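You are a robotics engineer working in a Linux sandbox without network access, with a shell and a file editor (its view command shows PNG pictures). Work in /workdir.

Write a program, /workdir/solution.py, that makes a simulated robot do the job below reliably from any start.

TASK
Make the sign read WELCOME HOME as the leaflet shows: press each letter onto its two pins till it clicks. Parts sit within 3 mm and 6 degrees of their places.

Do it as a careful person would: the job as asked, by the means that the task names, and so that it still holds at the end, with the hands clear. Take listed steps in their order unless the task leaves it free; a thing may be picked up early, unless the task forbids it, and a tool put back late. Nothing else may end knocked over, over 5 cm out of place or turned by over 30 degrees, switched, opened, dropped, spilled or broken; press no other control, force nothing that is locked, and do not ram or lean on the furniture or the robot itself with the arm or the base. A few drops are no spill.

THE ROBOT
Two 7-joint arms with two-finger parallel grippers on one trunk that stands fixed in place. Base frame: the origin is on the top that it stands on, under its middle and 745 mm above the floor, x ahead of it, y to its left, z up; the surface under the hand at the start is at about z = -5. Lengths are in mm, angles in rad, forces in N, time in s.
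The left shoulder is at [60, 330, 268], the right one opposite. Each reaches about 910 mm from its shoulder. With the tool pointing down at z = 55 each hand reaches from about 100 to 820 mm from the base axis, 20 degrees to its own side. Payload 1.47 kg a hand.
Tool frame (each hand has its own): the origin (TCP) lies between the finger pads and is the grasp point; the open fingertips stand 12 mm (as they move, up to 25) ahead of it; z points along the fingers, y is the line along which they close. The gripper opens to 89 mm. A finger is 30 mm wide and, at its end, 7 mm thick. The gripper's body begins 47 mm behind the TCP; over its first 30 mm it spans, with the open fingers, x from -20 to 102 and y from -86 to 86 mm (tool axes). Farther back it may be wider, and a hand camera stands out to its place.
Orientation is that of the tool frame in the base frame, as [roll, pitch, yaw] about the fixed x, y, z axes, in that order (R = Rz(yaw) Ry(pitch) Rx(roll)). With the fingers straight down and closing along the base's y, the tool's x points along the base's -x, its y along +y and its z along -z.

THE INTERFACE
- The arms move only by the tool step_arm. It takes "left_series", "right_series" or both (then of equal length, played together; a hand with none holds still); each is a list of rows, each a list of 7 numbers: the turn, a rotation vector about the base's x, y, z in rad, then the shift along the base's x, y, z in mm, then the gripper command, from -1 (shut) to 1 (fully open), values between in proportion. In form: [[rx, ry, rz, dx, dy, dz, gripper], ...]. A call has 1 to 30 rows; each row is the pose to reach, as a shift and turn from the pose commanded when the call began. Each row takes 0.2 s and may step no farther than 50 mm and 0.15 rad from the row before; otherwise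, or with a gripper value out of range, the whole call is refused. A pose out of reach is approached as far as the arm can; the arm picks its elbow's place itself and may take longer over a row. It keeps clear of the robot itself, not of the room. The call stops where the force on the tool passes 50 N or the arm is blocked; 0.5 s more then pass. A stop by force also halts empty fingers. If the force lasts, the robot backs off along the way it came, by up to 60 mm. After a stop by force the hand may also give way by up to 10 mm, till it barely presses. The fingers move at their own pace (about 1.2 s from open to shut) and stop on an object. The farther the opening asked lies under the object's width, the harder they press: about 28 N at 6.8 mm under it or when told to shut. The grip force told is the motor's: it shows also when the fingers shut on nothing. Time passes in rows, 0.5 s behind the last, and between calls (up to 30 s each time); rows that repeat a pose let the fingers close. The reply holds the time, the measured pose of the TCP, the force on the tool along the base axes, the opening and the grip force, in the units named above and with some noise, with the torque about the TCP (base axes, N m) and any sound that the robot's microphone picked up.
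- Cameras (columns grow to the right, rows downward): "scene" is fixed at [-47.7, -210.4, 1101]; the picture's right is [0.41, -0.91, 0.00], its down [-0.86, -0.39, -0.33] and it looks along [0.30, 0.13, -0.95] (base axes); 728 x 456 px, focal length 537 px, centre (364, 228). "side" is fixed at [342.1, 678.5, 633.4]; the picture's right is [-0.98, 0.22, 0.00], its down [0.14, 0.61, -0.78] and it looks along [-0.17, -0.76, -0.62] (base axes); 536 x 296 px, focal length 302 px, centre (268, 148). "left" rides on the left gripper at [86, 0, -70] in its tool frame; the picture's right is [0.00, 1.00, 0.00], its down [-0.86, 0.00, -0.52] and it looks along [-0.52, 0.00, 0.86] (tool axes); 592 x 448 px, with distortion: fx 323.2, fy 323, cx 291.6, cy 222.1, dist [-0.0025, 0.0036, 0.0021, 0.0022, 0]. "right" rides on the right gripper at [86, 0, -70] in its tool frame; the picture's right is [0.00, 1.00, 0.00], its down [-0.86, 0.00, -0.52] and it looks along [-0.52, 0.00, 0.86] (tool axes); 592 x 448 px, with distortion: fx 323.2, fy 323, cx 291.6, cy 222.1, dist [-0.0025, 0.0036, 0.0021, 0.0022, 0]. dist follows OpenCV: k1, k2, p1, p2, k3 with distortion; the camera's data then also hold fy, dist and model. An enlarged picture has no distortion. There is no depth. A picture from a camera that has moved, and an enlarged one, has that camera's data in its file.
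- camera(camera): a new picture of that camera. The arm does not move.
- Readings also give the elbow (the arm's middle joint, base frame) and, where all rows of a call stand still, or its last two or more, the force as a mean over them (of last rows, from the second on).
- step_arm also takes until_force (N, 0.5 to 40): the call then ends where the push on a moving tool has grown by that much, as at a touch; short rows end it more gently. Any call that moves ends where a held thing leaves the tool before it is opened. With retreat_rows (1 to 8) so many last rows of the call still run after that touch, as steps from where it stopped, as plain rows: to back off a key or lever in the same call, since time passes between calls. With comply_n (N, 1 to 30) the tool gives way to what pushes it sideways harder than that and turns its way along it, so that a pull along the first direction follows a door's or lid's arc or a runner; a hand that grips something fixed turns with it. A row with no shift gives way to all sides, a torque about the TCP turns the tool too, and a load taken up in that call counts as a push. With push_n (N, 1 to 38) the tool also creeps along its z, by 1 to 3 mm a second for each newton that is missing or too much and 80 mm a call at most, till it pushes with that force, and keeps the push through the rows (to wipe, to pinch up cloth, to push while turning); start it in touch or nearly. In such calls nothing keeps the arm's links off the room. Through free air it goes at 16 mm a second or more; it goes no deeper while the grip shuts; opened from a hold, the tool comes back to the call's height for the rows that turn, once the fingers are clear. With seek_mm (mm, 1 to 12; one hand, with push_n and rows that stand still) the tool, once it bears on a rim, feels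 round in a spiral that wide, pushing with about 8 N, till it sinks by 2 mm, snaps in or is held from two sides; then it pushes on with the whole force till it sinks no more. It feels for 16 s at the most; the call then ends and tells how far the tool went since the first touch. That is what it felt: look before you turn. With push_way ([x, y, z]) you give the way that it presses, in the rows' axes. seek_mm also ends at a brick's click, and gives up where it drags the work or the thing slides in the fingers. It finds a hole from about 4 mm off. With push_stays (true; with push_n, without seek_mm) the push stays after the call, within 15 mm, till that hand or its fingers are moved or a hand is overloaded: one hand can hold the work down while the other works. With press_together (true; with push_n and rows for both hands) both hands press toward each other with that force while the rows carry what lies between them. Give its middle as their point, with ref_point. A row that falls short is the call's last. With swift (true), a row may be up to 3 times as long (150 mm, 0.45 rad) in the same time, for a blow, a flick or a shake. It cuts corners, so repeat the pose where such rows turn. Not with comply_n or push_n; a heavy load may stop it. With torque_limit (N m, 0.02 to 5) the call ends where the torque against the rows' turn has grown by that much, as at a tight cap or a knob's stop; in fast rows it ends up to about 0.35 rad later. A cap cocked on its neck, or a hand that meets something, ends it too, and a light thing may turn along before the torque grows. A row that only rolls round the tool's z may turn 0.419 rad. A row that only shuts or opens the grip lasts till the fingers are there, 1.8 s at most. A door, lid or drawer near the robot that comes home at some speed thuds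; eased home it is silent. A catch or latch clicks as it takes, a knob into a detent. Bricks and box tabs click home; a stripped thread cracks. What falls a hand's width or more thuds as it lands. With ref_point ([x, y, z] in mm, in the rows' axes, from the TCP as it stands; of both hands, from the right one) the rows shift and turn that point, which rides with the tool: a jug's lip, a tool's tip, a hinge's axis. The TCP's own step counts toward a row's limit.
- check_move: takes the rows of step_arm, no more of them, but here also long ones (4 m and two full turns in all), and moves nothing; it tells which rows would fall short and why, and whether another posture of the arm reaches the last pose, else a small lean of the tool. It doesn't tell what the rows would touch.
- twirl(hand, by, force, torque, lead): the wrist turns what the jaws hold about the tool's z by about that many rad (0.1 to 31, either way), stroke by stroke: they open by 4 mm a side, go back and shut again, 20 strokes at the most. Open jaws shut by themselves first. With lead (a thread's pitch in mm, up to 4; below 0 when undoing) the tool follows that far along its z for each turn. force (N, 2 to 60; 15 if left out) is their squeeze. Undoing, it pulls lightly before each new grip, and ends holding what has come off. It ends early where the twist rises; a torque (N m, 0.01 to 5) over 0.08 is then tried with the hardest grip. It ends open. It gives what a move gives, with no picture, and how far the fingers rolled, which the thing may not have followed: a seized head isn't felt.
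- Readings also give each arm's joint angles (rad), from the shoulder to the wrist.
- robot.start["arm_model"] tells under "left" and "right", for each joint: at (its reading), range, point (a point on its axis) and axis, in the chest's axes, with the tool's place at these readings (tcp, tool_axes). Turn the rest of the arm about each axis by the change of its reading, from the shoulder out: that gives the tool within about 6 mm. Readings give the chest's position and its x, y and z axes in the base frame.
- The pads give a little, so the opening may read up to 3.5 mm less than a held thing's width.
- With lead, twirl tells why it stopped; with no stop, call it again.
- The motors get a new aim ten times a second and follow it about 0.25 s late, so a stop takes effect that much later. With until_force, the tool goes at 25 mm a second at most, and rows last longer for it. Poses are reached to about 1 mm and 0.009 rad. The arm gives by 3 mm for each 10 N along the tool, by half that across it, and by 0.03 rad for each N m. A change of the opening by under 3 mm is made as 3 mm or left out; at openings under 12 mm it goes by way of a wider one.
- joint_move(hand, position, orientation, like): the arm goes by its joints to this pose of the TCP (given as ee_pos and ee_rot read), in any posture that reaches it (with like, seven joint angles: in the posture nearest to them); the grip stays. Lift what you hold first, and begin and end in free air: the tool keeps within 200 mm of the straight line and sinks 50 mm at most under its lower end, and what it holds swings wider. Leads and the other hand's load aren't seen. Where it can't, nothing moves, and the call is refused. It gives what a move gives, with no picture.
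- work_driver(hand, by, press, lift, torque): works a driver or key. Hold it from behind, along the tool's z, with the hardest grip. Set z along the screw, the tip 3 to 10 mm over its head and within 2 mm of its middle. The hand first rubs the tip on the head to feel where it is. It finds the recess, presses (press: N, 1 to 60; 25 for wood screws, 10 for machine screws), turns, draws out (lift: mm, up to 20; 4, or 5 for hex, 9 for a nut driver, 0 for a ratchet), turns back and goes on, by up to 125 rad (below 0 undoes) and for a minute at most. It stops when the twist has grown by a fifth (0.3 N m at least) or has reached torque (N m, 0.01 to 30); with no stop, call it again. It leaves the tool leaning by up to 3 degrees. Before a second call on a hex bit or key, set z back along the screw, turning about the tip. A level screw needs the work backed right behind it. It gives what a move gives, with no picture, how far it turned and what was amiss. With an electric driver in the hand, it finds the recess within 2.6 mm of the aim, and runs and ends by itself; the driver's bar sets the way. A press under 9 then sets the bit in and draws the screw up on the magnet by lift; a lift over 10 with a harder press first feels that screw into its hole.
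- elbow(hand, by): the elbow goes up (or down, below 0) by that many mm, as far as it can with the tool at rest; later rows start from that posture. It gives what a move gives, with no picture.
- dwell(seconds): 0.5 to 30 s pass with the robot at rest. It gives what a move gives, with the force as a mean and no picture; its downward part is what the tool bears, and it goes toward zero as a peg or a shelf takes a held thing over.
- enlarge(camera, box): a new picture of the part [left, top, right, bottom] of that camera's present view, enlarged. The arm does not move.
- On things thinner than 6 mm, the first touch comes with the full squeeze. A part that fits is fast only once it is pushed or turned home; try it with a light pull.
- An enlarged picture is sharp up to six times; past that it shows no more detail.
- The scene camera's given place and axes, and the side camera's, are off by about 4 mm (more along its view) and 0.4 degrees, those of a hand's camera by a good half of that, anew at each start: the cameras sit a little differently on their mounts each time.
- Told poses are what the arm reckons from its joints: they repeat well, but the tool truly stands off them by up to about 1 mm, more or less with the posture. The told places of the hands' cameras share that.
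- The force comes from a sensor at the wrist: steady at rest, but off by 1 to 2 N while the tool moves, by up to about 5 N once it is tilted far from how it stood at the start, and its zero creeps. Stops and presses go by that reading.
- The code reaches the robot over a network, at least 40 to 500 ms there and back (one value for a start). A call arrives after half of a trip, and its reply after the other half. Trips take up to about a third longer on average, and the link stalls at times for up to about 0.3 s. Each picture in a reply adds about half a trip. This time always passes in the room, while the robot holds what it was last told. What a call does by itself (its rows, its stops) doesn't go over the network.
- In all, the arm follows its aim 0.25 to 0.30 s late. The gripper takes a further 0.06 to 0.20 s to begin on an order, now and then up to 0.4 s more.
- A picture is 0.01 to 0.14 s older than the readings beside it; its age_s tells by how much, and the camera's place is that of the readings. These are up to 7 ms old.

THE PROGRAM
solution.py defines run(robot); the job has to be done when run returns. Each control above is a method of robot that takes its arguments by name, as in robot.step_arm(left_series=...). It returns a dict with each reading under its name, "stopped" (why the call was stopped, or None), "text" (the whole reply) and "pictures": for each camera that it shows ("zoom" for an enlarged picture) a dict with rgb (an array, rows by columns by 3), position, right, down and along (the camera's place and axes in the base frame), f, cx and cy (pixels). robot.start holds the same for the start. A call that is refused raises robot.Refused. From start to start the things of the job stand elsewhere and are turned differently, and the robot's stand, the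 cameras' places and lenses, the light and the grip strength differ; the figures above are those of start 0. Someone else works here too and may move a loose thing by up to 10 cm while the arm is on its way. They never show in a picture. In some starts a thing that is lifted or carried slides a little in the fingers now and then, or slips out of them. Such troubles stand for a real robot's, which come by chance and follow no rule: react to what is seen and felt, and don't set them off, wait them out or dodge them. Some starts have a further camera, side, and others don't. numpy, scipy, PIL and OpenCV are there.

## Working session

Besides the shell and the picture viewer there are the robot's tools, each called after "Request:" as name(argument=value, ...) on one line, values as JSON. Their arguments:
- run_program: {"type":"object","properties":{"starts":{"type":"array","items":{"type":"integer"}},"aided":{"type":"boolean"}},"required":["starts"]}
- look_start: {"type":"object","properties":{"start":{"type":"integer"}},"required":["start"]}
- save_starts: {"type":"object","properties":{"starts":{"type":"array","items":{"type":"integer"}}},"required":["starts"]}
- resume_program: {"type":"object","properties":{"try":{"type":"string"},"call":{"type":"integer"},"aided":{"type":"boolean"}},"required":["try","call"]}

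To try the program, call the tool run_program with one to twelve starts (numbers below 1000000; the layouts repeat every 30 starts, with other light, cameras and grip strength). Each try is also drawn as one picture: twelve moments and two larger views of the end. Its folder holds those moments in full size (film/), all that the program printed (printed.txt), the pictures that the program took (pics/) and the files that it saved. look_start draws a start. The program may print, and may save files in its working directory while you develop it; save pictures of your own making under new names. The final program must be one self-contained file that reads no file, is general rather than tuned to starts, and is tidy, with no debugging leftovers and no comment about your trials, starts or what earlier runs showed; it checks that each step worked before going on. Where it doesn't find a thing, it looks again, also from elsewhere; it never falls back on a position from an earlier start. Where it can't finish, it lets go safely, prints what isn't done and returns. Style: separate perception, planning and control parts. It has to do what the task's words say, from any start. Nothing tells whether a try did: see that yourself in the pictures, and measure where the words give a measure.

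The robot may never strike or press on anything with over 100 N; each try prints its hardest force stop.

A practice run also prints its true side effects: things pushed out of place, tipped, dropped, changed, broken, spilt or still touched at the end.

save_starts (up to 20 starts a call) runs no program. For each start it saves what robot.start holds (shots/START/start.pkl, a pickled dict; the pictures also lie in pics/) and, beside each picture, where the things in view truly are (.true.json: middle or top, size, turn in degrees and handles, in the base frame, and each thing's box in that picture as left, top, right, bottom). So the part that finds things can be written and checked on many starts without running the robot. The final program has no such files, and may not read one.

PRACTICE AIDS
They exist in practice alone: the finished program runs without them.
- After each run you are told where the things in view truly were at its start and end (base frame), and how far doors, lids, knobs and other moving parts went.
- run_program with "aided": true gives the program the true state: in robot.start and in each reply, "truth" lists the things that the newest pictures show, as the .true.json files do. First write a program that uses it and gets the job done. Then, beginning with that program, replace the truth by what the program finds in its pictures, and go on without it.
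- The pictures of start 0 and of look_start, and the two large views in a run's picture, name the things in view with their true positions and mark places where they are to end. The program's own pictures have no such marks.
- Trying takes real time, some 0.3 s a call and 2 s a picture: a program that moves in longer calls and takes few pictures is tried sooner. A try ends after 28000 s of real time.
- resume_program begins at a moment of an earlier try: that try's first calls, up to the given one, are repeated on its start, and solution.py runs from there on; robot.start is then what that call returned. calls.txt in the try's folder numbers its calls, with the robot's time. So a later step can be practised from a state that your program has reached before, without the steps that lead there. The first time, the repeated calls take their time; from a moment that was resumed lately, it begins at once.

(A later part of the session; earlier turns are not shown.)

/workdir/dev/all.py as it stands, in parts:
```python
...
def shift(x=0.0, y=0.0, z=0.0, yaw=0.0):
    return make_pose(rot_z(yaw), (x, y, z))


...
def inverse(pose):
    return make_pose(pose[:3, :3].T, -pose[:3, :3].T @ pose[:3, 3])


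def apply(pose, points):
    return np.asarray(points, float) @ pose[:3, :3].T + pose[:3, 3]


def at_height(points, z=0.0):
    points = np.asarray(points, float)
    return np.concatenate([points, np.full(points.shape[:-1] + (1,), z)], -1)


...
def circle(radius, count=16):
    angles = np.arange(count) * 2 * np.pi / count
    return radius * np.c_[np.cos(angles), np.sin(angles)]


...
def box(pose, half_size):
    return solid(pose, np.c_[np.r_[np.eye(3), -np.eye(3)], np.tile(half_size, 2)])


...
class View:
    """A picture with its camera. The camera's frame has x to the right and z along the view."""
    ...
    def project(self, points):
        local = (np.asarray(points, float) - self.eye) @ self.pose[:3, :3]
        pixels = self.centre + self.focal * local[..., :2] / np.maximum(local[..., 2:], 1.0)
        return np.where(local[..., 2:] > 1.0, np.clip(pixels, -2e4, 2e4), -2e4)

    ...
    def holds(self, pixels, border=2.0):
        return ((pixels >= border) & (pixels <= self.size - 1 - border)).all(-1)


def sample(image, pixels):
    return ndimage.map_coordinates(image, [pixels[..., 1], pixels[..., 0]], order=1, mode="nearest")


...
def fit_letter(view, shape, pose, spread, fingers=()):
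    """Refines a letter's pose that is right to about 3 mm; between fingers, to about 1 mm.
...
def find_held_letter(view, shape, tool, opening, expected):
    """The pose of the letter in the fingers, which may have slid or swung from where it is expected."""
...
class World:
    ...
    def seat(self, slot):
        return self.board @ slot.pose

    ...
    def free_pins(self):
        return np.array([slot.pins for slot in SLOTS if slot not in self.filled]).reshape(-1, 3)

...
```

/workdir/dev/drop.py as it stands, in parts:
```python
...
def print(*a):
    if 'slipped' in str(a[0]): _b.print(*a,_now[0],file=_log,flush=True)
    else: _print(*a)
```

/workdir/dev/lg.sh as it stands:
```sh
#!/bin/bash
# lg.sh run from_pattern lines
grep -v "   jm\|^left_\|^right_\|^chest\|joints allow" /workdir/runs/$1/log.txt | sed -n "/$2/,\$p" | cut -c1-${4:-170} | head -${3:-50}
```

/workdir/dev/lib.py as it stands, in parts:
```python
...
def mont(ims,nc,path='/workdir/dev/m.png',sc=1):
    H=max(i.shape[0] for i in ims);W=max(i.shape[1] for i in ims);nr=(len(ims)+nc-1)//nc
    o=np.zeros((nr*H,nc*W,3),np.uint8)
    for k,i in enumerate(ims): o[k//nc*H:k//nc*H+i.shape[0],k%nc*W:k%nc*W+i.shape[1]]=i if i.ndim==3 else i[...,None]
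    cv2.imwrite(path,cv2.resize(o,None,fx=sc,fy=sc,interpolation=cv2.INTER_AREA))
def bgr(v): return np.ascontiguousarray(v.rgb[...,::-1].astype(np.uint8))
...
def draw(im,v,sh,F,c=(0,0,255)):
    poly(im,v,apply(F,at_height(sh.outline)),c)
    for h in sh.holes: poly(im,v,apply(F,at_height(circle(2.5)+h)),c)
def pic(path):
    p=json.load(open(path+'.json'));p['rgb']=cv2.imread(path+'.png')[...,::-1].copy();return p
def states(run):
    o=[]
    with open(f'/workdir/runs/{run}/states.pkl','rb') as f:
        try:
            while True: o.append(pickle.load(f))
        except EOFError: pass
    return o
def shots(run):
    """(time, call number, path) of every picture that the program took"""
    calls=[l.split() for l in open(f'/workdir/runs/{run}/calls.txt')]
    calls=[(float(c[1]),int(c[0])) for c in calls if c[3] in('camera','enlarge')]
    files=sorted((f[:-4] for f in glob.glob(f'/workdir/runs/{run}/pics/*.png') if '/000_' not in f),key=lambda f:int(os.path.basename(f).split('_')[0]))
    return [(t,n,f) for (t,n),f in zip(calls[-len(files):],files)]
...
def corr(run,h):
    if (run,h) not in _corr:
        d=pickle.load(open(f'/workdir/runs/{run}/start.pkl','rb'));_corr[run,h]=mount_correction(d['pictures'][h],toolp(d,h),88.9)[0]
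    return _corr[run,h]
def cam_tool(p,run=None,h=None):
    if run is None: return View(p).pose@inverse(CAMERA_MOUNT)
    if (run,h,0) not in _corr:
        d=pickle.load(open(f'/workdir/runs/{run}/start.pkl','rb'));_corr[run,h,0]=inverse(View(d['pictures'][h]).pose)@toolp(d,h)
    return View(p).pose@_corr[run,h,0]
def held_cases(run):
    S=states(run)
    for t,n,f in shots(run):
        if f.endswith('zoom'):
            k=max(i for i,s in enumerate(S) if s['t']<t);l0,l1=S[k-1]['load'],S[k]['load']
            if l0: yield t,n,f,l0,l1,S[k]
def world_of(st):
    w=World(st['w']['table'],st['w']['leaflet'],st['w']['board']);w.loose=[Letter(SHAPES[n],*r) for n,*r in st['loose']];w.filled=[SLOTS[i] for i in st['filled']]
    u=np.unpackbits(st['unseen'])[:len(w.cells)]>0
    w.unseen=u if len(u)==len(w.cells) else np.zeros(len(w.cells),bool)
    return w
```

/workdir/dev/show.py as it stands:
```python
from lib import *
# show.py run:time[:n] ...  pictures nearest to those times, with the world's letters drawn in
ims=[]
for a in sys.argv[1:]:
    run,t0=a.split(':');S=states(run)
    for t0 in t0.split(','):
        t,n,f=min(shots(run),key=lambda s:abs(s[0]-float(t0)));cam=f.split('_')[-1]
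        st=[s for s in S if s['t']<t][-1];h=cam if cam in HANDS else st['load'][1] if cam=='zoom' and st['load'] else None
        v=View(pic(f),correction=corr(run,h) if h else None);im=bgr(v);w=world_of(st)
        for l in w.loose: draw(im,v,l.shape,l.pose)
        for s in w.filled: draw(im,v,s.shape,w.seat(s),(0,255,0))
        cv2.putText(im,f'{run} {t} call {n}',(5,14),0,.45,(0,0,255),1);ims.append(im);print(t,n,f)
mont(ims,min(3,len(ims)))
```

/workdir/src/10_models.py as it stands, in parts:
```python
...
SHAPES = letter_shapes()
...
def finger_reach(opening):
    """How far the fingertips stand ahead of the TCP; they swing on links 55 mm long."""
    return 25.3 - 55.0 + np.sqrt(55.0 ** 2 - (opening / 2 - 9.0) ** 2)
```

Request:
run_program(starts=[210,211,212,213,214,215,216,217,218,219,220,221])

```text
start 210: the program ran to its end; ended at 662 s after 326 calls; force stops 0; side effects: none; picture: runs/027_start210/film.png
truly, at the start (base frame, mm): sign board middle [310.0, -88.0, 11.0], turned -99.0 degrees; wooden w letter middle [163.0, -412.0, 6.0], turned -4.0 degrees; wooden e letter middle [150.0, 174.0, 6.0], turned -120.0 degrees; wooden l letter middle [369.0, -370.0, 6.0], turned 153.0 degrees; wooden c letter middle [514.0, 107.0, 6.0], turned 61.0 degrees; wooden o letter middle [65.0, -193.0, 6.0], turned -136.0 degrees; wooden m letter middle [278.0, 208.0, 6.0], turned 166.0 degrees; wooden e letter middle [238.0, -480.0, 6.0], turned -116.0 degrees; wooden h letter middle [363.0, 265.0, 6.0], turned 116.0 degrees; wooden o letter middle [465.0, 318.0, 6.0], turned -96.0 degrees; wooden m letter middle [208.0, -563.0, 6.0], turned -175.0 degrees; wooden e letter middle [541.0, 212.0, 6.0], turned -72.0 degrees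; sign leaflet middle [550.0, -171.0, 130.0], turned -93.0 degrees
truly, at the end (base frame, mm): sign board middle [311.0, -88.0, 11.0], turned -99.0 degrees; wooden w letter middle [376.0, 65.0, 22.0], turned -99.0 degrees; wooden e letter middle [256.0, -167.0, 22.0], turned -98.0 degrees; wooden l letter middle [360.0, -42.0, 22.0], turned -98.0 degrees; wooden c letter middle [352.0, -93.0, 22.0], turned -98.0 degrees; wooden o letter middle [273.0, -52.0, 22.0], turned -99.0 degrees; wooden m letter middle [335.0, -209.0, 22.0], turned -99.0 degrees; wooden e letter middle [327.0, -264.0, 22.0], turned -99.0 degrees; wooden h letter middle [282.0, 2.0, 22.0], turned -98.0 degrees; wooden o letter middle [344.0, -149.0, 22.0], turned 81.0 degrees; wooden m letter middle [265.0, -112.0, 22.0], turned -99.0 degrees; wooden e letter middle [367.0, 6.0, 22.0], turned -98.0 degrees
RESULT 11 11 657.6
The sign reads WELCOME HOME.
real 971 cpu 58

start 211: the program ran to its end; ended at 695 s after 356 calls; force stops 0; side effects: none; picture: runs/027_start211/film.png
truly, at the start (base frame, mm): sign board middle [335.0, 244.0, 12.0], turned 99.0 degrees; wooden w letter middle [143.0, 28.0, 7.0], turned -136.0 degrees; wooden e letter middle [152.0, 365.0, 7.0], turned -12.0 degrees; wooden l letter middle [229.0, -113.0, 7.0], turned -166.0 degrees; wooden c letter middle [562.0, 572.0, 7.0], turned -52.0 degrees; wooden o letter middle [119.0, -64.0, 7.0], turned 126.0 degrees; wooden m letter middle [139.0, 222.0, 7.0], turned 169.0 degrees; wooden e letter middle [359.0, -203.0, 7.0], turned -28.0 degrees; wooden h letter middle [287.0, 625.0, 7.0], turned -172.0 degrees; wooden o letter middle [371.0, 537.0, 7.0], turned -139.0 degrees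; wooden m letter middle [469.0, -178.0, 7.0], turned 20.0 degrees; wooden e letter middle [93.0, 477.0, 7.0], turned 16.0 degrees; sign leaflet middle [608.0, 174.0, 132.0], turned -89.0 degrees
truly, at the end (base frame, mm): sign board middle [334.0, 243.0, 12.0], turned 100.0 degrees; wooden w letter middle [319.0, 78.0, 23.0], turned 100.0 degrees; wooden e letter middle [361.0, 336.0, 23.0], turned 100.0 degrees; wooden l letter middle [301.0, 184.0, 23.0], turned 100.0 degrees; wooden c letter middle [293.0, 235.0, 23.0], turned 99.0 degrees; wooden o letter middle [283.0, 292.0, 23.0], turned 100.0 degrees; wooden m letter middle [370.0, 280.0, 23.0], turned 100.0 degrees; wooden e letter middle [264.0, 406.0, 23.0], turned 99.0 degrees; wooden h letter middle [389.0, 167.0, 23.0], turned 100.0 degrees; wooden o letter middle [380.0, 221.0, 23.0], turned -81.0 degrees; wooden m letter middle [273.0, 351.0, 23.0], turned 100.0 degrees; wooden e letter middle [309.0, 137.0, 23.0], turned 100.0 degrees
RESULT 11 11 686.6
The sign reads WELCOME HOME.
real 1018 cpu 61

start 212: the program ran to its end; ended at 716 s after 352 calls; force stops 0; side effects: none; picture: runs/027_start212/film.png
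truly, at the start (base frame, mm): sign board middle [338.0, -63.0, 3.0], turned -84.0 degrees; wooden w letter middle [684.0, -403.0, -2.0], turned 167.0 degrees; wooden e letter middle [75.0, 199.0, -2.0], turned 27.0 degrees; wooden l letter middle [305.0, -335.0, -2.0], turned -164.0 degrees; wooden c letter middle [215.0, 329.0, -2.0], turned -13.0 degrees; wooden o letter middle [461.0, -341.0, -2.0], turned 95.0 degrees; wooden m letter middle [92.0, 87.0, -2.0], turned 26.0 degrees; wooden e letter middle [490.0, -552.0, -2.0], turned -38.0 degrees; wooden h letter middle [450.0, 270.0, -2.0], turned -2.0 degrees; wooden o letter middle [447.0, 389.0, -2.0], turned -36.0 degrees; wooden m letter middle [270.0, -467.0, -2.0], turned -54.0 degrees; wooden e letter middle [281.0, 391.0, -2.0], turned 105.0 degrees; sign leaflet middle [586.0, -132.0, 123.0], turned -83.0 degrees
truly, at the end (base frame, mm): sign board middle [338.0, -62.0, 3.0], turned -84.0 degrees; wooden w letter middle [364.0, 102.0, 14.0], turned -84.0 degrees; wooden e letter middle [305.0, -153.0, 14.0], turned -84.0 degrees; wooden l letter middle [375.0, -5.0, 14.0], turned -84.0 degrees; wooden c letter middle [380.0, -57.0, 14.0], turned -84.0 degrees; wooden o letter middle [386.0, -114.0, 14.0], turned -84.0 degrees; wooden m letter middle [392.0, -174.0, 14.0], turned -84.0 degrees; wooden e letter middle [370.0, 42.0, 14.0], turned -84.0 degrees; wooden h letter middle [288.0, 18.0, 14.0], turned -85.0 degrees; wooden o letter middle [294.0, -37.0, 14.0], turned 96.0 degrees; wooden m letter middle [300.0, -97.0, 14.0], turned -84.0 degrees; wooden e letter middle [397.0, -229.0, 14.0], turned -84.0 degrees
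E (2w): the fingers did not get hold of it. 123.4
RESULT 11 11 710.2
The sign reads WELCOME HOME.
real 995 cpu 62

start 213: the program ran to its end; ended at 1183 s after 656 calls; force stops 0; side effects: none; picture: runs/027_start213/film.png
truly, at the start (base frame, mm): sign board middle [320.0, -51.0, 13.0], turned -93.0 degrees; wooden e letter middle [300.0, 318.0, 8.0], turned 7.0 degrees; wooden l letter middle [184.0, -307.0, 8.0], turned 140.0 degrees; wooden c letter middle [83.0, 123.0, 8.0], turned 159.0 degrees; wooden o letter middle [48.0, -102.0, 8.0], turned 171.0 degrees; wooden m letter middle [476.0, 218.0, 8.0], turned -146.0 degrees; wooden e letter middle [237.0, -535.0, 8.0], turned 75.0 degrees; wooden h letter middle [95.0, 23.0, 8.0], turned 73.0 degrees; wooden o letter middle [379.0, 265.0, 8.0], turned -139.0 degrees; wooden m letter middle [31.0, -204.0, 8.0], turned 22.0 degrees; wooden e letter middle [251.0, 402.0, 8.0], turned -145.0 degrees; sign leaflet middle [558.0, -63.0, 132.0], turned -92.0 degrees
truly, at the end (base frame, mm): sign board middle [320.0, -50.0, 13.0], turned -93.0 degrees; wooden w letter middle [371.0, 108.0, 24.0], turned -93.0 degrees; wooden e letter middle [273.0, -134.0, 24.0], turned -93.0 degrees; wooden l letter middle [365.0, 0.0, 24.0], turned -93.0 degrees; wooden c letter middle [362.0, -52.0, 24.0], turned -93.0 degrees; wooden o letter middle [280.0, -18.0, 24.0], turned 87.0 degrees; wooden m letter middle [355.0, -168.0, 24.0], turned -93.0 degrees; wooden e letter middle [368.0, 48.0, 24.0], turned -93.0 degrees; wooden h letter middle [283.0, 37.0, 24.0], turned -93.0 degrees; wooden o letter middle [359.0, -109.0, 24.0], turned -93.0 degrees; wooden m letter middle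 [276.0, -78.0, 24.0], turned -94.0 degrees; wooden e letter middle [352.0, -224.0, 24.0], turned -93.0 degrees
E (7w): its pins were not where they had been. 427.7
E (7w): its pins were not where they had been. 474.5
M (3h): its pins were not where they had been. 721.8
M (3h): it slipped out of the fingers. 744.2
E (4h): its pins were not where they had been. 863.4
E (4h): its pins were not where they had been. 911.5
E (4h): its pins were not where they had been. 956.7
E (4h): it slipped out of the fingers. 980.2
E (4h): its pins were not where they had been. 1019.3
E (4h): its pins were not where they had been. 1073.2
E (4h): its pins were not where they had been. 1128.7
RESULT 11 11 1178.5
The sign reads WELCOME HOME.
real 1654 cpu 120

start 214: the program ran to its end; ended at 655 s after 319 calls; force stops 0; side effects: none; picture: runs/027_start214/film.png
truly, at the start (base frame, mm): sign board middle [337.0, -90.0, 6.0], turned -89.0 degrees; wooden w letter middle [436.0, -373.0, 1.0], turned -95.0 degrees; wooden e letter middle [191.0, 190.0, 1.0], turned -116.0 degrees; wooden l letter middle [479.0, -271.0, 1.0], turned 26.0 degrees; wooden c letter middle [355.0, 244.0, 1.0], turned 32.0 degrees; wooden o letter middle [330.0, -439.0, 1.0], turned 100.0 degrees; wooden m letter middle [176.0, 35.0, 1.0], turned 134.0 degrees; wooden e letter middle [564.0, -370.0, 1.0], turned -22.0 degrees; wooden h letter middle [473.0, 239.0, 1.0], turned -17.0 degrees; wooden o letter middle [97.0, 210.0, 1.0], turned 117.0 degrees; wooden m letter middle [320.0, -579.0, 1.0], turned -88.0 degrees; wooden e letter middle [189.0, 269.0, 1.0], turned -54.0 degrees; sign leaflet middle [621.0, -74.0, 126.0], turned -89.0 degrees
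truly, at the end (base frame, mm): sign board middle [337.0, -90.0, 6.0], turned -89.0 degrees; wooden w letter middle [375.0, 72.0, 17.0], turned -89.0 degrees; wooden e letter middle [383.0, -261.0, 17.0], turned -88.0 degrees; wooden l letter middle [378.0, -36.0, 17.0], turned -89.0 degrees; wooden c letter middle [379.0, -88.0, 17.0], turned -89.0 degrees; wooden o letter middle [381.0, -145.0, 17.0], turned -89.0 degrees; wooden m letter middle [382.0, -205.0, 17.0], turned -89.0 degrees; wooden e letter middle [377.0, 12.0, 17.0], turned -88.0 degrees; wooden h letter middle [293.0, -7.0, 17.0], turned -89.0 degrees; wooden o letter middle [295.0, -62.0, 17.0], turned 91.0 degrees; wooden m letter middle [296.0, -122.0, 17.0], turned -88.0 degrees; wooden e letter middle [297.0, -178.0, 17.0], turned -89.0 degrees
RESULT 11 11 649.5
The sign reads WELCOME HOME.
real 992 cpu 56

start 215: the program ran to its end; ended at 643 s after 349 calls; force stops 0; side effects: none; picture: runs/027_start215/film.png
truly, at the start (base frame, mm): sign board middle [370.0, -126.0, 9.0], turned -89.0 degrees; wooden w letter middle [334.0, -486.0, 4.0], turned -30.0 degrees; wooden e letter middle [448.0, 158.0, 4.0], turned 67.0 degrees; wooden l letter middle [462.0, -414.0, 4.0], turned -60.0 degrees; wooden c letter middle [341.0, 384.0, 4.0], turned 130.0 degrees; wooden o letter middle [213.0, -399.0, 4.0], turned 71.0 degrees; wooden m letter middle [209.0, -16.0, 4.0], turned -56.0 degrees; wooden e letter middle [260.0, -625.0, 4.0], turned 170.0 degrees; wooden h letter middle [267.0, 181.0, 4.0], turned -147.0 degrees; wooden o letter middle [199.0, 94.0, 4.0], turned -44.0 degrees; wooden m letter middle [133.0, -464.0, 4.0], turned -82.0 degrees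; wooden e letter middle [416.0, 300.0, 4.0], turned -178.0 degrees; sign leaflet middle [603.0, -163.0, 128.0], turned -95.0 degrees
truly, at the end (base frame, mm): sign board middle [370.0, -126.0, 9.0], turned -89.0 degrees; wooden w letter middle [408.0, 36.0, 20.0], turned -89.0 degrees; wooden e letter middle [410.0, -24.0, 20.0], turned -89.0 degrees; wooden l letter middle [411.0, -72.0, 20.0], turned -89.0 degrees; wooden c letter middle [412.0, -124.0, 20.0], turned -89.0 degrees; wooden o letter middle [327.0, -97.0, 20.0], turned -89.0 degrees; wooden m letter middle [415.0, -241.0, 20.0], turned -89.0 degrees; wooden e letter middle [416.0, -297.0, 20.0], turned -88.0 degrees; wooden h letter middle [326.0, -42.0, 20.0], turned 91.0 degrees; wooden o letter middle [413.0, -181.0, 20.0], turned -89.0 degrees; wooden m letter middle [329.0, -157.0, 20.0], turned -89.0 degrees; wooden e letter middle [330.0, -213.0, 20.0], turned -89.0 degrees
C (4w): the fingers did not get hold of it. 183.5
RESULT 11 11 637.7
The sign reads WELCOME HOME.
real 947 cpu 54

start 216: the program ran to its end; ended at 601 s after 300 calls; force stops 0; side effects: none; picture: runs/027_start216/film.png
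truly, at the start (base frame, mm): sign board middle [324.0, -142.0, 9.0], turned -87.0 degrees; wooden w letter middle [333.0, -513.0, 4.0], turned -110.0 degrees; wooden e letter middle [366.0, 248.0, 4.0], turned 40.0 degrees; wooden l letter middle [474.0, -195.0, 4.0], turned 117.0 degrees; wooden c letter middle [590.0, 225.0, 4.0], turned 168.0 degrees; wooden o letter middle [153.0, -290.0, 4.0], turned 19.0 degrees; wooden m letter middle [462.0, -91.0, 4.0], turned 102.0 degrees; wooden e letter middle [263.0, -430.0, 4.0], turned -170.0 degrees; wooden h letter middle [134.0, -99.0, 4.0], turned 159.0 degrees; wooden o letter middle [332.0, 329.0, 4.0], turned -11.0 degrees; wooden m letter middle [455.0, -454.0, 4.0], turned 146.0 degrees; wooden e letter middle [229.0, 155.0, 4.0], turned -115.0 degrees; sign leaflet middle [611.0, -144.0, 129.0], turned -85.0 degrees
truly, at the end (base frame, mm): sign board middle [324.0, -143.0, 9.0], turned -87.0 degrees; wooden w letter middle [358.0, 20.0, 20.0], turned -87.0 degrees; wooden e letter middle [361.0, -40.0, 20.0], turned -86.0 degrees; wooden l letter middle [363.0, -88.0, 20.0], turned -87.0 degrees; wooden c letter middle [366.0, -140.0, 20.0], turned -87.0 degrees; wooden o letter middle [281.0, -116.0, 20.0], turned -87.0 degrees; wooden m letter middle [372.0, -257.0, 20.0], turned -88.0 degrees; wooden e letter middle [287.0, -232.0, 20.0], turned -86.0 degrees; wooden h letter middle [278.0, -61.0, 20.0], turned -87.0 degrees; wooden o letter middle [369.0, -197.0, 20.0], turned -87.0 degrees; wooden m letter middle [284.0, -176.0, 20.0], turned -87.0 degrees; wooden e letter middle [375.0, -312.0, 20.0], turned -87.0 degrees
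RESULT 11 11 596.0
The sign reads WELCOME HOME.
real 926 cpu 49

start 217: the program ran to its end; ended at 511 s after 236 calls; force stops 0; side effects: none; picture: runs/027_start217/film.png
truly, at the start (base frame, mm): sign board middle [292.0, 90.0, 6.0], turned -87.0 degrees; wooden w letter middle [60.0, -99.0, 1.0], turned -51.0 degrees; wooden e letter middle [10.0, 430.0, 1.0], turned 170.0 degrees; wooden l letter middle [478.0, -244.0, 1.0], turned 169.0 degrees; wooden c letter middle [427.0, 386.0, 1.0], turned 120.0 degrees; wooden o letter middle [104.0, 87.0, 1.0], turned -5.0 degrees; wooden m letter middle [310.0, 439.0, 1.0], turned -172.0 degrees; wooden e letter middle [56.0, -186.0, 1.0], turned 23.0 degrees; wooden h letter middle [200.0, 359.0, 1.0], turned 67.0 degrees; wooden o letter middle [317.0, 531.0, 1.0], turned 149.0 degrees; wooden m letter middle [347.0, -409.0, 1.0], turned 8.0 degrees; wooden e letter middle [125.0, 439.0, 1.0], turned 77.0 degrees; sign leaflet middle [551.0, 69.0, 126.0], turned -87.0 degrees
truly, at the end (base frame, mm): sign board middle [292.0, 91.0, 6.0], turned -87.0 degrees; wooden w letter middle [326.0, 253.0, 18.0], turned -87.0 degrees; wooden e letter middle [10.0, 430.0, 1.0], turned 170.0 degrees; wooden l letter middle [331.0, 146.0, 18.0], turned -87.0 degrees; wooden c letter middle [334.0, 94.0, 18.0], turned -87.0 degrees; wooden o letter middle [104.0, 87.0, 1.0], turned -5.0 degrees; wooden m letter middle [310.0, 439.0, 1.0], turned -172.0 degrees; wooden e letter middle [329.0, 194.0, 18.0], turned -87.0 degrees; wooden h letter middle [307.0, 55.0, 32.0], turned -55.0 degrees; wooden o letter middle [337.0, 37.0, 18.0], turned -87.0 degrees; wooden m letter middle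 [340.0, -23.0, 18.0], turned -87.0 degrees; wooden e letter middle [342.0, -79.0, 18.0], turned -87.0 degrees; sign leaflet middle [551.0, 69.0, 126.0], turned -87.0 degrees
O (2h): no bare spot to lay it on. 471.8
O (2h): no bare spot to lay it on. 471.8
O (2h): no bare spot to lay it on. 471.8
O (2h): no bare spot to lay it on. 471.8
O (2h): no bare spot to lay it on. 471.8
O (2h): no bare spot to lay it on. 471.8
O (2h): no bare spot to lay it on. 471.8
O (2h): no bare spot to lay it on. 471.8
O (2h): no bare spot to lay it on. 471.8
M (3h): no bare spot to lay it on. 471.8
M (3h): no bare spot to lay it on. 471.8
M (3h): no bare spot to lay it on. 471.8
M (3h): no bare spot to lay it on. 471.8
M (3h): no bare spot to lay it on. 471.8
M (3h): no bare spot to lay it on. 471.8
M (3h): no bare spot to lay it on. 471.8
M (3h): no bare spot to lay it on. 471.8
M (3h): no bare spot to lay it on. 471.8
M (3h): no bare spot to lay it on. 471.8
M (3h): no bare spot to lay it on. 471.8
M (3h): no bare spot to lay it on. 471.8
M (3h): no bare spot to lay it on. 471.8
M (3h): no bare spot to lay it on. 471.8
M (3h): no bare spot to lay it on. 471.8
M (3h): no bare spot to lay it on. 471.8
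M (3h): no bare spot to lay it on. 471.8
M (3h): no bare spot to lay it on. 471.8
M (3h): no bare spot to lay it on. 471.8
M (3h): no bare spot to lay it on. 471.8
M (3h): no bare spot to lay it on. 471.8
M (3h): no bare spot to lay it on. 471.8
M (3h): no bare spot to lay it on. 471.8
M (3h): no bare spot to lay it on. 471.8
E (4h): no bare spot to lay it on. 471.8
E (4h): no bare spot to lay it on. 471.8
E (4h): no bare spot to lay it on. 471.8
E (4h): no bare spot to lay it on. 471.8
E (4h): no bare spot to lay it on. 471.8
E (4h): no bare spot to lay it on. 471.8
E (4h): no bare spot to lay it on. 471.8
E (4h): no bare spot to lay it on. 471.8
E (4h): no bare spot to lay it on. 471.8
E (4h): no bare spot to lay it on. 471.8
E (4h): no bare spot to lay it on. 471.8
E (4h): no bare spot to lay it on. 471.8
E (4h): no bare spot to lay it on. 471.8
E (4h): no bare spot to lay it on. 471.8
E (4h): no bare spot to lay it on. 471.8
E (4h): no bare spot to lay it on. 471.8
E (4h): no bare spot to lay it on. 471.8
E (4h): no bare spot to lay it on. 471.8
E (4h): no bare spot to lay it on. 471.8
E (4h): no bare spot to lay it on. 471.8
E (4h): no bare spot to lay it on. 471.8
E (4h): no bare spot to lay it on. 471.8
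E (4h): no bare spot to lay it on. 471.8
E (4h): no bare spot to lay it on. 471.8
RESULT 7 7 511.1
Not clicked on: H (letter 1 of HOME), O (letter 2 of HOME), M (letter 3 of HOME), E (letter 4 of HOME); no further try is left.
real 1034 cpu 277

start 218: the program ran to its end; ended at 573 s after 322 calls; force stops 0; side effects: none; picture: runs/027_start218/film.png
truly, at the start (base frame, mm): sign board middle [345.0, -158.0, 4.0], turned 82.0 degrees; wooden w letter middle [86.0, -216.0, -1.0], turned 3.0 degrees; wooden e letter middle [158.0, -66.0, -1.0], turned 16.0 degrees; wooden l letter middle [212.0, -467.0, -1.0], turned -35.0 degrees; wooden c letter middle [328.0, 242.0, -1.0], turned 86.0 degrees; wooden o letter middle [77.0, -513.0, -1.0], turned -141.0 degrees; wooden m letter middle [506.0, 304.0, -1.0], turned -127.0 degrees; wooden e letter middle [464.0, -465.0, -1.0], turned -91.0 degrees; wooden h letter middle [421.0, 131.0, -1.0], turned -127.0 degrees; wooden o letter middle [485.0, 196.0, -1.0], turned 85.0 degrees; wooden m letter middle [284.0, -549.0, -1.0], turned 59.0 degrees; wooden e letter middle [197.0, 143.0, -1.0], turned 48.0 degrees; sign leaflet middle [576.0, -171.0, 123.0], turned -95.0 degrees
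truly, at the end (base frame, mm): sign board middle [345.0, -158.0, 4.0], turned 82.0 degrees; wooden w letter middle [282.0, -311.0, 15.0], turned 82.0 degrees; wooden e letter middle [399.0, -78.0, 15.0], turned 82.0 degrees; wooden l letter middle [296.0, -204.0, 15.0], turned 82.0 degrees; wooden c letter middle [304.0, -153.0, 15.0], turned 82.0 degrees; wooden o letter middle [383.0, -193.0, 15.0], turned -98.0 degrees; wooden m letter middle [320.0, -37.0, 15.0], turned 82.0 degrees; wooden e letter middle [290.0, -252.0, 15.0], turned 82.0 degrees; wooden h letter middle [375.0, -247.0, 15.0], turned 82.0 degrees; wooden o letter middle [311.0, -97.0, 15.0], turned -98.0 degrees; wooden m letter middle [391.0, -133.0, 15.0], turned 82.0 degrees; wooden e letter middle [327.0, 18.0, 15.0], turned 82.0 degrees
E (2w): the fingers did not get hold of it. 105.3
RESULT 11 11 566.6
The sign reads WELCOME HOME.
real 849 cpu 56

start 219: the program ran to its end; ended at 720 s after 331 calls; force stops 0; side effects: none; picture: runs/027_start219/film.png
truly, at the start (base frame, mm): sign board middle [310.0, -119.0, 4.0], turned -47.0 degrees; wooden w letter middle [453.0, -464.0, -1.0], turned 144.0 degrees; wooden e letter middle [-129.0, -120.0, -1.0], turned -85.0 degrees; wooden l letter middle [557.0, -254.0, -1.0], turned -74.0 degrees; wooden c letter middle [257.0, 174.0, -1.0], turned 69.0 degrees; wooden o letter middle [642.0, -336.0, -1.0], turned 133.0 degrees; wooden m letter middle [135.0, 180.0, -1.0], turned -3.0 degrees; wooden e letter middle [309.0, -430.0, -1.0], turned -121.0 degrees; wooden h letter middle [299.0, 243.0, -1.0], turned -136.0 degrees; wooden o letter middle [104.0, 47.0, -1.0], turned -44.0 degrees; wooden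 m letter middle [732.0, -353.0, -1.0], turned 38.0 degrees; wooden e letter middle [6.0, -112.0, -1.0], turned -72.0 degrees; sign leaflet middle [498.0, 44.0, 123.0], turned -45.0 degrees
truly, at the end (base frame, mm): sign board middle [310.0, -119.0, 4.0], turned -47.0 degrees; wooden w letter middle [232.0, 28.0, 15.0], turned -47.0 degrees; wooden e letter middle [272.0, -16.0, 15.0], turned -47.0 degrees; wooden l letter middle [305.0, -51.0, 15.0], turned -47.0 degrees; wooden c letter middle [340.0, -90.0, 15.0], turned -47.0 degrees; wooden o letter middle [378.0, -132.0, 15.0], turned 132.0 degrees; wooden m letter middle [299.0, -170.0, 15.0], turned -48.0 degrees; wooden e letter middle [457.0, -217.0, 15.0], turned -47.0 degrees; wooden h letter middle [222.0, -85.0, 15.0], turned 133.0 degrees; wooden o letter middle [259.0, -126.0, 15.0], turned -47.0 degrees; wooden m letter middle [419.0, -176.0, 15.0], turned -47.0 degrees; wooden e letter middle [337.0, -211.0, 15.0], turned -47.0 degrees; sign leaflet middle [498.0, 44.0, 123.0], turned -45.0 degrees
O (2h): no free way for the arm. 452.9
RESULT 11 11 716.1
The sign reads WELCOME HOME.
real 1196 cpu 129

start 220: the program ran to its end; ended at 679 s after 309 calls; force stops 0; side effects: none; picture: runs/027_start220/film.png
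truly, at the start (base frame, mm): sign board middle [328.0, 56.0, 5.0], turned -84.0 degrees; wooden w letter middle [109.0, -139.0, 0.0], turned 41.0 degrees; wooden e letter middle [168.0, 51.0, 0.0], turned 170.0 degrees; wooden l letter middle [372.0, -254.0, 0.0], turned 97.0 degrees; wooden c letter middle [473.0, 363.0, 0.0], turned -33.0 degrees; wooden o letter middle [193.0, -314.0, 0.0], turned -72.0 degrees; wooden m letter middle [220.0, 400.0, 0.0], turned 15.0 degrees; wooden e letter middle [155.0, -236.0, 0.0], turned -36.0 degrees; wooden h letter middle [232.0, 318.0, 0.0], turned 143.0 degrees; wooden o letter middle [567.0, 442.0, 0.0], turned 10.0 degrees; wooden m letter middle [286.0, -358.0, 0.0], turned 166.0 degrees; wooden e letter middle [240.0, 484.0, 0.0], turned -178.0 degrees; sign leaflet middle [606.0, -33.0, 125.0], turned -84.0 degrees
truly, at the end (base frame, mm): sign board middle [328.0, 56.0, 5.0], turned -84.0 degrees; wooden w letter middle [353.0, 221.0, 16.0], turned -84.0 degrees; wooden e letter middle [359.0, 161.0, 16.0], turned -84.0 degrees; wooden l letter middle [364.0, 113.0, 16.0], turned -84.0 degrees; wooden c letter middle [369.0, 62.0, 16.0], turned -84.0 degrees; wooden o letter middle [283.0, 81.0, 16.0], turned -84.0 degrees; wooden m letter middle [289.0, 21.0, 16.0], turned -84.0 degrees; wooden e letter middle [295.0, -34.0, 16.0], turned -84.0 degrees; wooden h letter middle [277.0, 136.0, 16.0], turned 96.0 degrees; wooden o letter middle [375.0, 5.0, 16.0], turned 97.0 degrees; wooden m letter middle [382.0, -55.0, 16.0], turned -84.0 degrees; wooden e letter middle [388.0, -111.0, 16.0], turned -84.0 degrees
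RESULT 11 11 672.9
The sign reads WELCOME HOME.
real 966 cpu 54

start 221: the program ran to its end; ended at 723 s after 376 calls; force stops 0; side effects: none; picture: runs/027_start221/film.png
truly, at the start (base frame, mm): sign board middle [263.0, -239.0, 10.0], turned -96.0 degrees; wooden w letter middle [340.0, -741.0, 5.0], turned 82.0 degrees; wooden e letter middle [49.0, -172.0, 5.0], turned 57.0 degrees; wooden l letter middle [39.0, -652.0, 5.0], turned -130.0 degrees; wooden c letter middle [343.0, 187.0, 5.0], turned 24.0 degrees; wooden o letter middle [80.0, -466.0, 5.0], turned -48.0 degrees; wooden m letter middle [122.0, -16.0, 5.0], turned -131.0 degrees; wooden e letter middle [212.0, -538.0, 5.0], turned -84.0 degrees; wooden h letter middle [394.0, -307.0, 5.0], turned 72.0 degrees; wooden o letter middle [421.0, -199.0, 5.0], turned -67.0 degrees; wooden m letter middle [416.0, -635.0, 5.0], turned 43.0 degrees; wooden e letter middle [225.0, 210.0, 5.0], turned 134.0 degrees; sign leaflet middle [563.0, -299.0, 129.0], turned -96.0 degrees
truly, at the end (base frame, mm): sign board middle [263.0, -237.0, 10.0], turned -96.0 degrees; wooden w letter middle [322.0, -82.0, 21.0], turned -97.0 degrees; wooden e letter middle [211.0, -319.0, 21.0], turned -96.0 degrees; wooden l letter middle [310.0, -190.0, 21.0], turned -97.0 degrees; wooden c letter middle [304.0, -241.0, 21.0], turned -96.0 degrees; wooden o letter middle [224.0, -203.0, 21.0], turned 83.0 degrees; wooden m letter middle [217.0, -263.0, 21.0], turned -96.0 degrees; wooden e letter middle [316.0, -142.0, 21.0], turned -96.0 degrees; wooden h letter middle [230.0, -149.0, 21.0], turned 84.0 degrees; wooden o letter middle [298.0, -298.0, 21.0], turned -97.0 degrees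; wooden m letter middle [291.0, -357.0, 21.0], turned -96.0 degrees; wooden e letter middle [285.0, -413.0, 21.0], turned -96.0 degrees
RESULT 11 11 717.5
The sign reads WELCOME HOME.
real 1053 cpu 63
```

```bash
cd /workdir && sed -n '/SLOT H/,$p' runs/027_start217/log.txt | grep -v "^left_\|^right_\|^chest" | cut -c1-190 | uniq | head -30; echo; dev/lg.sh 027_start213 "SLOT E 3[0-9][0-9]" 22 130
```

```text
SLOT H 397.6
 pick [201.14 359.65   8.86] 67 left 0 lie 1 lean 0.5 play 14.0 cost 4.5 2.3
   jm left [242. 302.  77.] [-0.21 -0.5   0.11  2.96  0.35  1.02  0.27] off 2.0 dq 1.14 t 402.8
   jm left [217. 397.  75.] [-0.64 -0.39 -0.04  2.9   0.24  1.08  0.32] off 3.0 dq 0.44 t 404.1
  seen [200.03 358.94   8.89] 1.0 0.003
  grip 0.7 27.2 F [0.2, 0.5, 0.6] off [-0.28  0.13  0.25]
 lay [ 300.4  -209.33   -6.93] 0.9
   jm left [290.  33.  76.] [0.64 0.11 0.07 2.41 0.53 0.91 0.8 ] off 2.0 dq 1.26 t 418.0
   jm left [315. -88.  75.] [0.79 0.44 0.08 1.92 0.44 1.06 0.82] off 3.0 dq 0.49 t 419.4
   jm left [ 334. -157.   80.] [0.85 0.67 0.06 1.55 0.4  1.23 0.82] off 3.0 dq 0.37 t 420.7
   jm left [ 340. -209.   75.] [0.91 0.89 0.05 1.18 0.37 1.39 0.82] off 2.0 dq 0.37 t 421.9
  held 0.99 [-6.61  0.32 11.49] [ -0.04 -10.31  -2.03] w 50.1
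H (1h): something lies where it was to go. 427.3
H (1h): no bare spot to lay it on. 428.7
SLOT O 428.7
O (2h): no bare spot to lay it on. 428.7
SLOT M 428.7
M (3h): no bare spot to lay it on. 428.7
SLOT E 428.7
E (4h): no bare spot to lay it on. 428.7
   jm left [327.  55. 298.] [0.56 0.12 0.07 1.71 0.26 1.86 0.24] off 1.0 dq 0.97 t 460.8
   jm left [355. 427. 307.] [-0.47 -0.27  0.04  2.07  0.14  1.7   0.02] off 2.0 dq 1.0 t 462.7
   jm left [ 84. 574. 285.] [-1.51 -0.67  0.01  2.43  0.02  1.54 -0.19] off 10.0 dq 1.04 t 464.8
   jm left [151. 563. 300.] [-1.2  -0.81  0.    2.49  0.    1.46 -0.  ] off 7.0 dq 0.26 t 466.0
   jm right [381.  90. 212.] [ 0.91  0.21  0.01  1.83 -0.    1.1  -2.28] off 7.0 dq 2.28 t 469.8
  mounted W 0.97 [1.7  1.78 0.69] 0.008
  mounted E 1.0 [1.06 0.6  3.22] 0.011
  mounted L 1.0 [1.05 1.18 1.91] 0.008
  mounted C 1.0 [1.19 1.1  0.86] 0.008
  mounted O 1.0 [1.01 0.86 0.82] 0.007

SLOT E 382.0
 pick [252.36 400.93  15.44] -145 left 0 lie 1 lean 0.2 play 14.0 cost 1.5 1.5
  seen [251.46 401.93  15.31] 1.0 0.004
  grip 0.7 25.6 F [0.2, 0.2, -0.4] off [ 0.59 -0.38 -0.72]
 mount 0.4
  held 0.96 [ 0.72 -0.03 -2.06] [ 0.05 -0.35  0.15] w 50.1
 lay [ 162.13 -102.85   -0.68] 0.3
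  held 0.94 [ 0.3  -0.02  0.39] [ 0.04 -0.15 -0.31] w 50.1
locate 10 10
E (7w): its pins were not where they had been. 427.7
 pick [ 162.13 -102.85   15.32] 135 left 0 lie 1 lean 0.0 play 14.0 cost 0.0 0.0
  seen [ 163.27 -104.54   15.18] 1.0 0.006
  grip 0.7 26.0 F [0.1, 0.5, 0.2] off [-0.39  0.29 -0.67]
 mount 0.1
  held 0.98 [ 1.15 -0.2  -1.15] [ 0.16 -0.48  0.3 ] w 50.1
 lay [ 162.13 -102.85    0.63] 0.0
  held 0.97 [-0.59  0.29 -0.13] [ 0.13 -0.3  -0.19] w 50.1
locate 8 8
E (7w): its pins were not where they had been. 474.5
 pick [ 163.89 -102.61   16.47] 135 left 0 lie 1 lean 0.0 play 14.0 cost 0.0 0.1
  seen [ 162.07 -103.15   15.24] 1.0 0.009
  grip 0.7 25.1 F [0.2, 0.4, -0.4] off [ 0.05 -0.08 -0.8 ]
```

```bash
cd /workdir/dev && python3 show.py 027_start217:423 027_start213:402,452 | cut -c1-80
```

```text
423.2 221 /workdir/runs/027_start217/pics/259_zoom
404.8 218 /workdir/runs/027_start213/pics/256_zoom
451.9 244 /workdir/runs/027_start213/pics/284_zoom
```

View /workdir/dev/m.png

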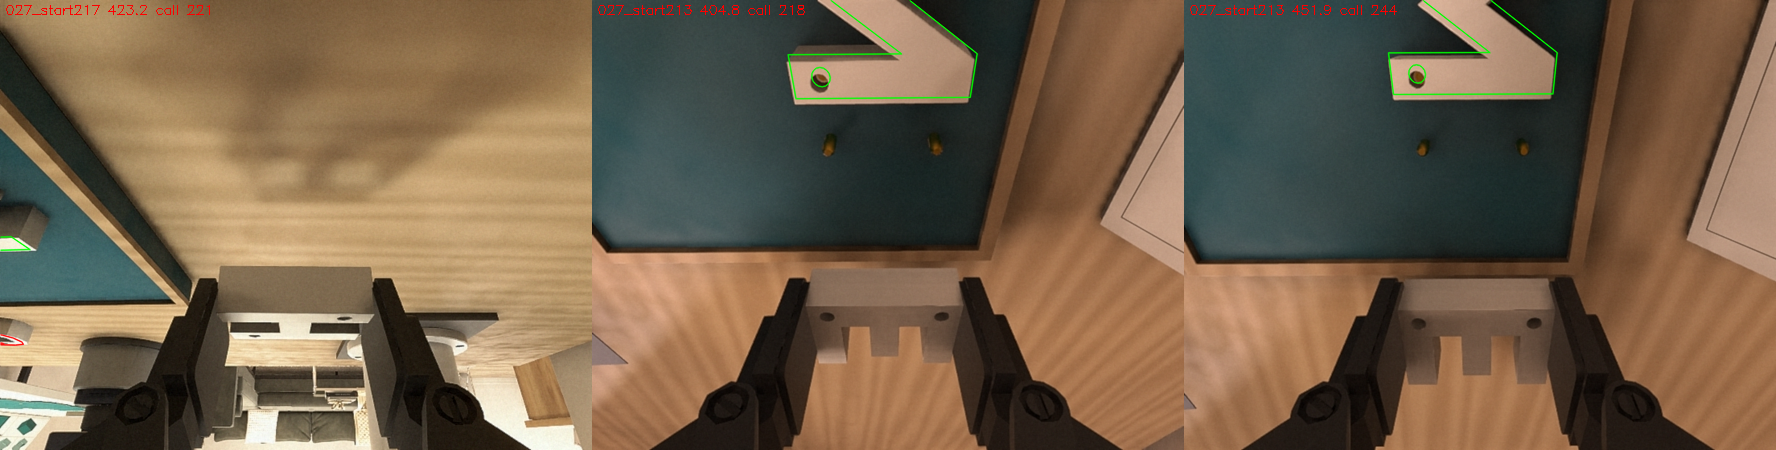

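```bash
cd /workdir/dev && cat ../src/22_pins.py | sed -n 1,75p; cat > t41.py <<'EOF'
from lib import *
run='027_start217'
for t,n,f,l0,l1,st in held_cases(run):
    if abs(t-423)<2:
        p=pic(f);h=l0[1];v=View(p,correction=corr(run,h));T=cam_tool(p,run,h);sh=SHAPES[l0[0]];E=T@inverse(l0[3]);op=50.1
        fingers=[box(T@shift(0,s*(op/2+4),finger_reach(op)-25),(15,4,25)) for s in (-1,1)]
        ims=[bgr(v) for _ in range(3)];draw(ims[0],v,sh,E);draw(ims[0],v,sh,E@shift(z=-16),(255,0,0));P=E
        for _ in range(2): P,s=fit_letter(v,sh,P,(4,4,4,.07,.07,.05),fingers);print((inverse(E)@P)[:3,3],s)
        draw(ims[1],v,sh,P);draw(ims[1],v,sh,P@shift(z=-16),(255,0,0))
        P,s=find_held_letter(v,sh,T,op,E);print((inverse(E)@P)[:3,3],s,apply(inverse(P),v.eye),apply(inverse(E),v.eye));draw(ims[2],v,sh,P);draw(ims[2],v,sh,P@shift(z=-16),(255,0,0))
        mont([i[230:380,170:420] for i in ims],3,sc=2)
EOF
python3 t41.py
```

```text
def finger_edges(opening):
    """Points, tangents and directions toward the dark side of the fingers' outlines."""
    tip, pad = finger_reach(opening), opening / 2
    rows = [((x, pad, tip), (1, 0, 0), (0, 1, -1)) for x in np.arange(-11, 12)]
    rows += [((14.9, pad + y, tip), (0, 1, 0), (-1, 0, -1)) for y in np.arange(3.5, 5.9, 0.3)]
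    rows += [((14.9, pad + 7.3, tip - z), (0, 0, 1), (-1, -1, 0)) for z in np.arange(3, 13)]
    rows += [((-15.07, pad, tip - z), (0, 0, 1), (1, 1, 0)) for z in np.arange(4, 28, 1.5)]
    return np.concatenate([rows, np.array(rows) * (1, -1, 1)]).transpose(1, 0, 2)


def mount_correction(picture, tool, opening):
    """How a hand camera truly sits on its mount, going by its view of its own fingers."""
    view, edges = View(picture), finger_edges(opening)
    grey = cv2.GaussianBlur(view.rgb.mean(2), (0, 0), 0.7)
    seen, support = fit_edges(view, grey, tool, lambda _: edges, (3, 3, 3, 0.004, 0.004, 0.004),
                              (20, 12, 8, 4, 2, 2))
    return inverse(view.pose) @ tool @ inverse(seen) @ view.pose, support


def pin_outline(view, foot):
    """Middle and area, in pixels, of the outline of a pin that stands at a point."""
    moments = cv2.moments(cv2.convexHull(view.project(foot + PIN_HULL).astype(np.float32)))
    area = max(moments["m00"], 1e-6)
    return np.array([moments["m10"], moments["m01"]]) / area, area


def find_pins(view, level):
    """The feet of the pins that stand free against the teal face, which is taken to lie at `level`."""
    nearest = view.scale(view.on_plane((view.size[0] / 2, 0), level))
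    width = 2 * int(7 * max(nearest, view.scale(view.on_plane(view.size / 2, level)))) + 3
    smooth = cv2.GaussianBlur(view.rgb, (0, 0), max(0.6, 0.015 * width))
    ground, blue = cv2.medianBlur(smooth.astype(np.uint8), width).astype(np.float32), np.float32([-0.3, 0, 1])
    lack = 1 - np.minimum(smooth, ground + np.float32([255, 255, 8])) @ blue / np.maximum(ground @ blue, 4)
    teal = (smooth[..., 2] > 1.15 * smooth[..., 0]) & (smooth[..., 1] > 1.15 * smooth[..., 0])
    count, labels, stats, _ = cv2.connectedComponentsWithStats((lack > 0.35).astype(np.uint8))
    margin, feet = max(2, width // 10), []
    for k in range(1, count):
        left, top, wide, high, area = stats[k]
        if area < 6 or not view.holds(np.array([(left, top), (left + wide, top + high)]), margin).all():
            continue
        part = np.s_[top - margin:top + high + margin, left - margin:left + wide + margin]
        away = ndimage.distance_transform_edt(labels[part] != k)
        ring = (away > margin - 1) & (away <= margin)
        if teal[part][ring].mean() < 0.85:
            continue
        floor, peak = np.median(lack[part][ring]), np.percentile(lack[part][away == 0], 70)
        weights = np.clip(((lack[part] - floor) / max(peak - floor, 0.1) - 0.3) / 0.4, 0, 1) * (away < margin)
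        if weights.sum() < 4:
            continue
        middle = np.array(ndimage.center_of_mass(weights))[::-1] + (left - margin, top - margin)
        foot = view.on_plane(middle, level + PIN_HEIGHT / 2) - (0, 0, PIN_HEIGHT / 2)
        expected, expected_area = pin_outline(view, foot)
        if 0.6 < weights.sum() / (expected_area + 8) < 1.6:
            feet.append(view.on_plane(2 * middle - expected, level + PIN_HEIGHT / 2) - (0, 0, PIN_HEIGHT / 2))
    return np.array(feet).reshape(-1, 3)


def match_pins(view, feet, board, pins, turns, within):
    """The board's pose that puts most pins on the feet seen, and how many those are.

    The search covers the given turns and a shift of up to `within` where the feet stand.
    """
    best = (0, 0.0, board)
    for yaw in turns:
        turned = board @ shift(yaw=yaw)
        offsets = feet[:, None, :2] - apply(turned, pins)[:, :2]
        trials = offsets[np.linalg.norm(offsets, axis=2) < within]
        misses = np.linalg.norm(offsets - trials[:, None, None], axis=3).min(2, initial=99.0)
        for trial, miss in zip(trials, misses):
            merit = np.maximum(1 - (miss / 8) ** 2, 0).sum() - 0.001 * np.linalg.norm(trial)
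            if merit > best[1]:
                best = (int((miss < 6).sum()), merit, shift(*trial) @ turned)
    return best[2], best[0]


[-2.87  0.03 -1.59] 0.6666666666666666
[-2.42  0.06 -1.66] 0.9568965517241379
[-6.39  0.66 10.91] 0.9925373134328358 [130.57   5.39  -0.54] [122.2    0.71  34.19]
```

View /workdir/dev/m.png

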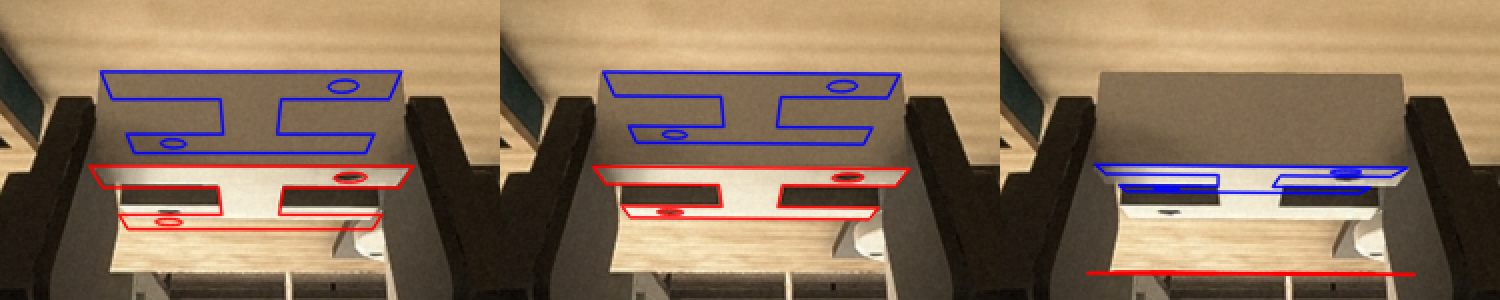

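```bash
cd /workdir/dev && cat > t42.py <<'EOF'
from lib import *
for run in sorted(os.listdir('../runs')):
    if run[:3] not in ('017','018','019','027'): continue
    S=states(run);ring=[];face=[];wood=[];gr=[];top=[]
    for t,n,f in [s for s in shots(run) if s[2].endswith('zoom')]:
        st=[s for s in S if s['t']<t][-1]
        if not st['load']: continue
        v=View(pic(f),correction=corr(run,st['load'][1]));w=world_of(st)
        L=np.log(cv2.GaussianBlur(v.rgb,(0,0),1.)+1);c=L[...,2]-L[...,0];g=L[...,1]-L[...,0]
        for p in apply(w.board,w.free_pins()):
            u=v.project(p+(0,0,5)+at_height(circle(8)))
            if v.holds(u).all() and u[:,1].max()<230: ring.append(np.percentile(sample(c,u),15));gr.append(np.percentile(sample(g,u),15));wood.append(np.percentile(c[v.light>25],10))
        for s in w.filled:
            for h in s.shape.holes:
                u=v.project(apply(w.seat(s),at_height(circle(4)+h)))
                if v.holds(u).all() and u[:,1].max()<230: face.append(np.median(sample(c,u)))
    if face: print(run[:3],run[9:],'ring',np.percentile(ring,[3,50]),'g',np.percentile(gr,3).round(2),'face',np.percentile(face,[50,97]),'wood',np.percentile(wood,[3,97]))
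EOF
python3 t42.py 2>&1 | sort -k4,5 | awk 'NR<=9 || NR%4==0'
```

```text
018 4 ring [-0.06  0.37] g 0.2 face [-0.17 -0.08] wood [-0.6  -0.36]
018 8 ring [-0.16  0.47] g 0.08 face [-0.1  -0.06] wood [-0.56 -0.5 ]
027 213 ring [0.1  0.29] g 0.18 face [-0.35 -0.12] wood [-0.78 -0.47]
027 210 ring [0.18 0.39] g 0.24 face [-0.15 -0.  ] wood [-0.63 -0.51]
019 55 ring [0.18 0.45] g 0.2 face [-0.1 -0. ] wood [-0.6  -0.51]
019 26 ring [0.2  0.41] g 0.29 face [-0.19 -0.17] wood [-0.66 -0.56]
027 220 ring [0.22 0.37] g 0.29 face [-0.22 -0.19] wood [-0.65 -0.58]
018 0 ring [0.22 0.38] g 0.26 face [-0.09 -0.  ] wood [-0.57 -0.49]
017 24 ring [0.23 0.4 ] g 0.23 face [-0.2  -0.09] wood [-0.52 -0.42]
027 218 ring [0.26 0.44] g 0.31 face [-0.2  -0.12] wood [-0.6 -0.5]
017 3 ring [0.29 0.43] g 0.29 face [-0.19 -0.16] wood [-0.58 -0.52]
027 216 ring [0.33 0.43] g 0.31 face [-0.09 -0.  ] wood [-0.56 -0.45]
019 15 ring [0.34 0.45] g 0.31 face [-0.09 -0.01] wood [-0.53 -0.4 ]
019 18 ring [0.36 0.5 ] g 0.33 face [-0.11 -0.03] wood [-0.53 -0.44]
019 27 ring [0.39 0.53] g 0.34 face [-0.07 -0.02] wood [-0.5 -0.4]
019 14 ring [0.42 0.55] g 0.38 face [-0.11 -0.08] wood [-0.5  -0.46]
027 221 ring [0.48 0.58] g 0.37 face [-0.07 -0.05] wood [-0.46 -0.36]
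```

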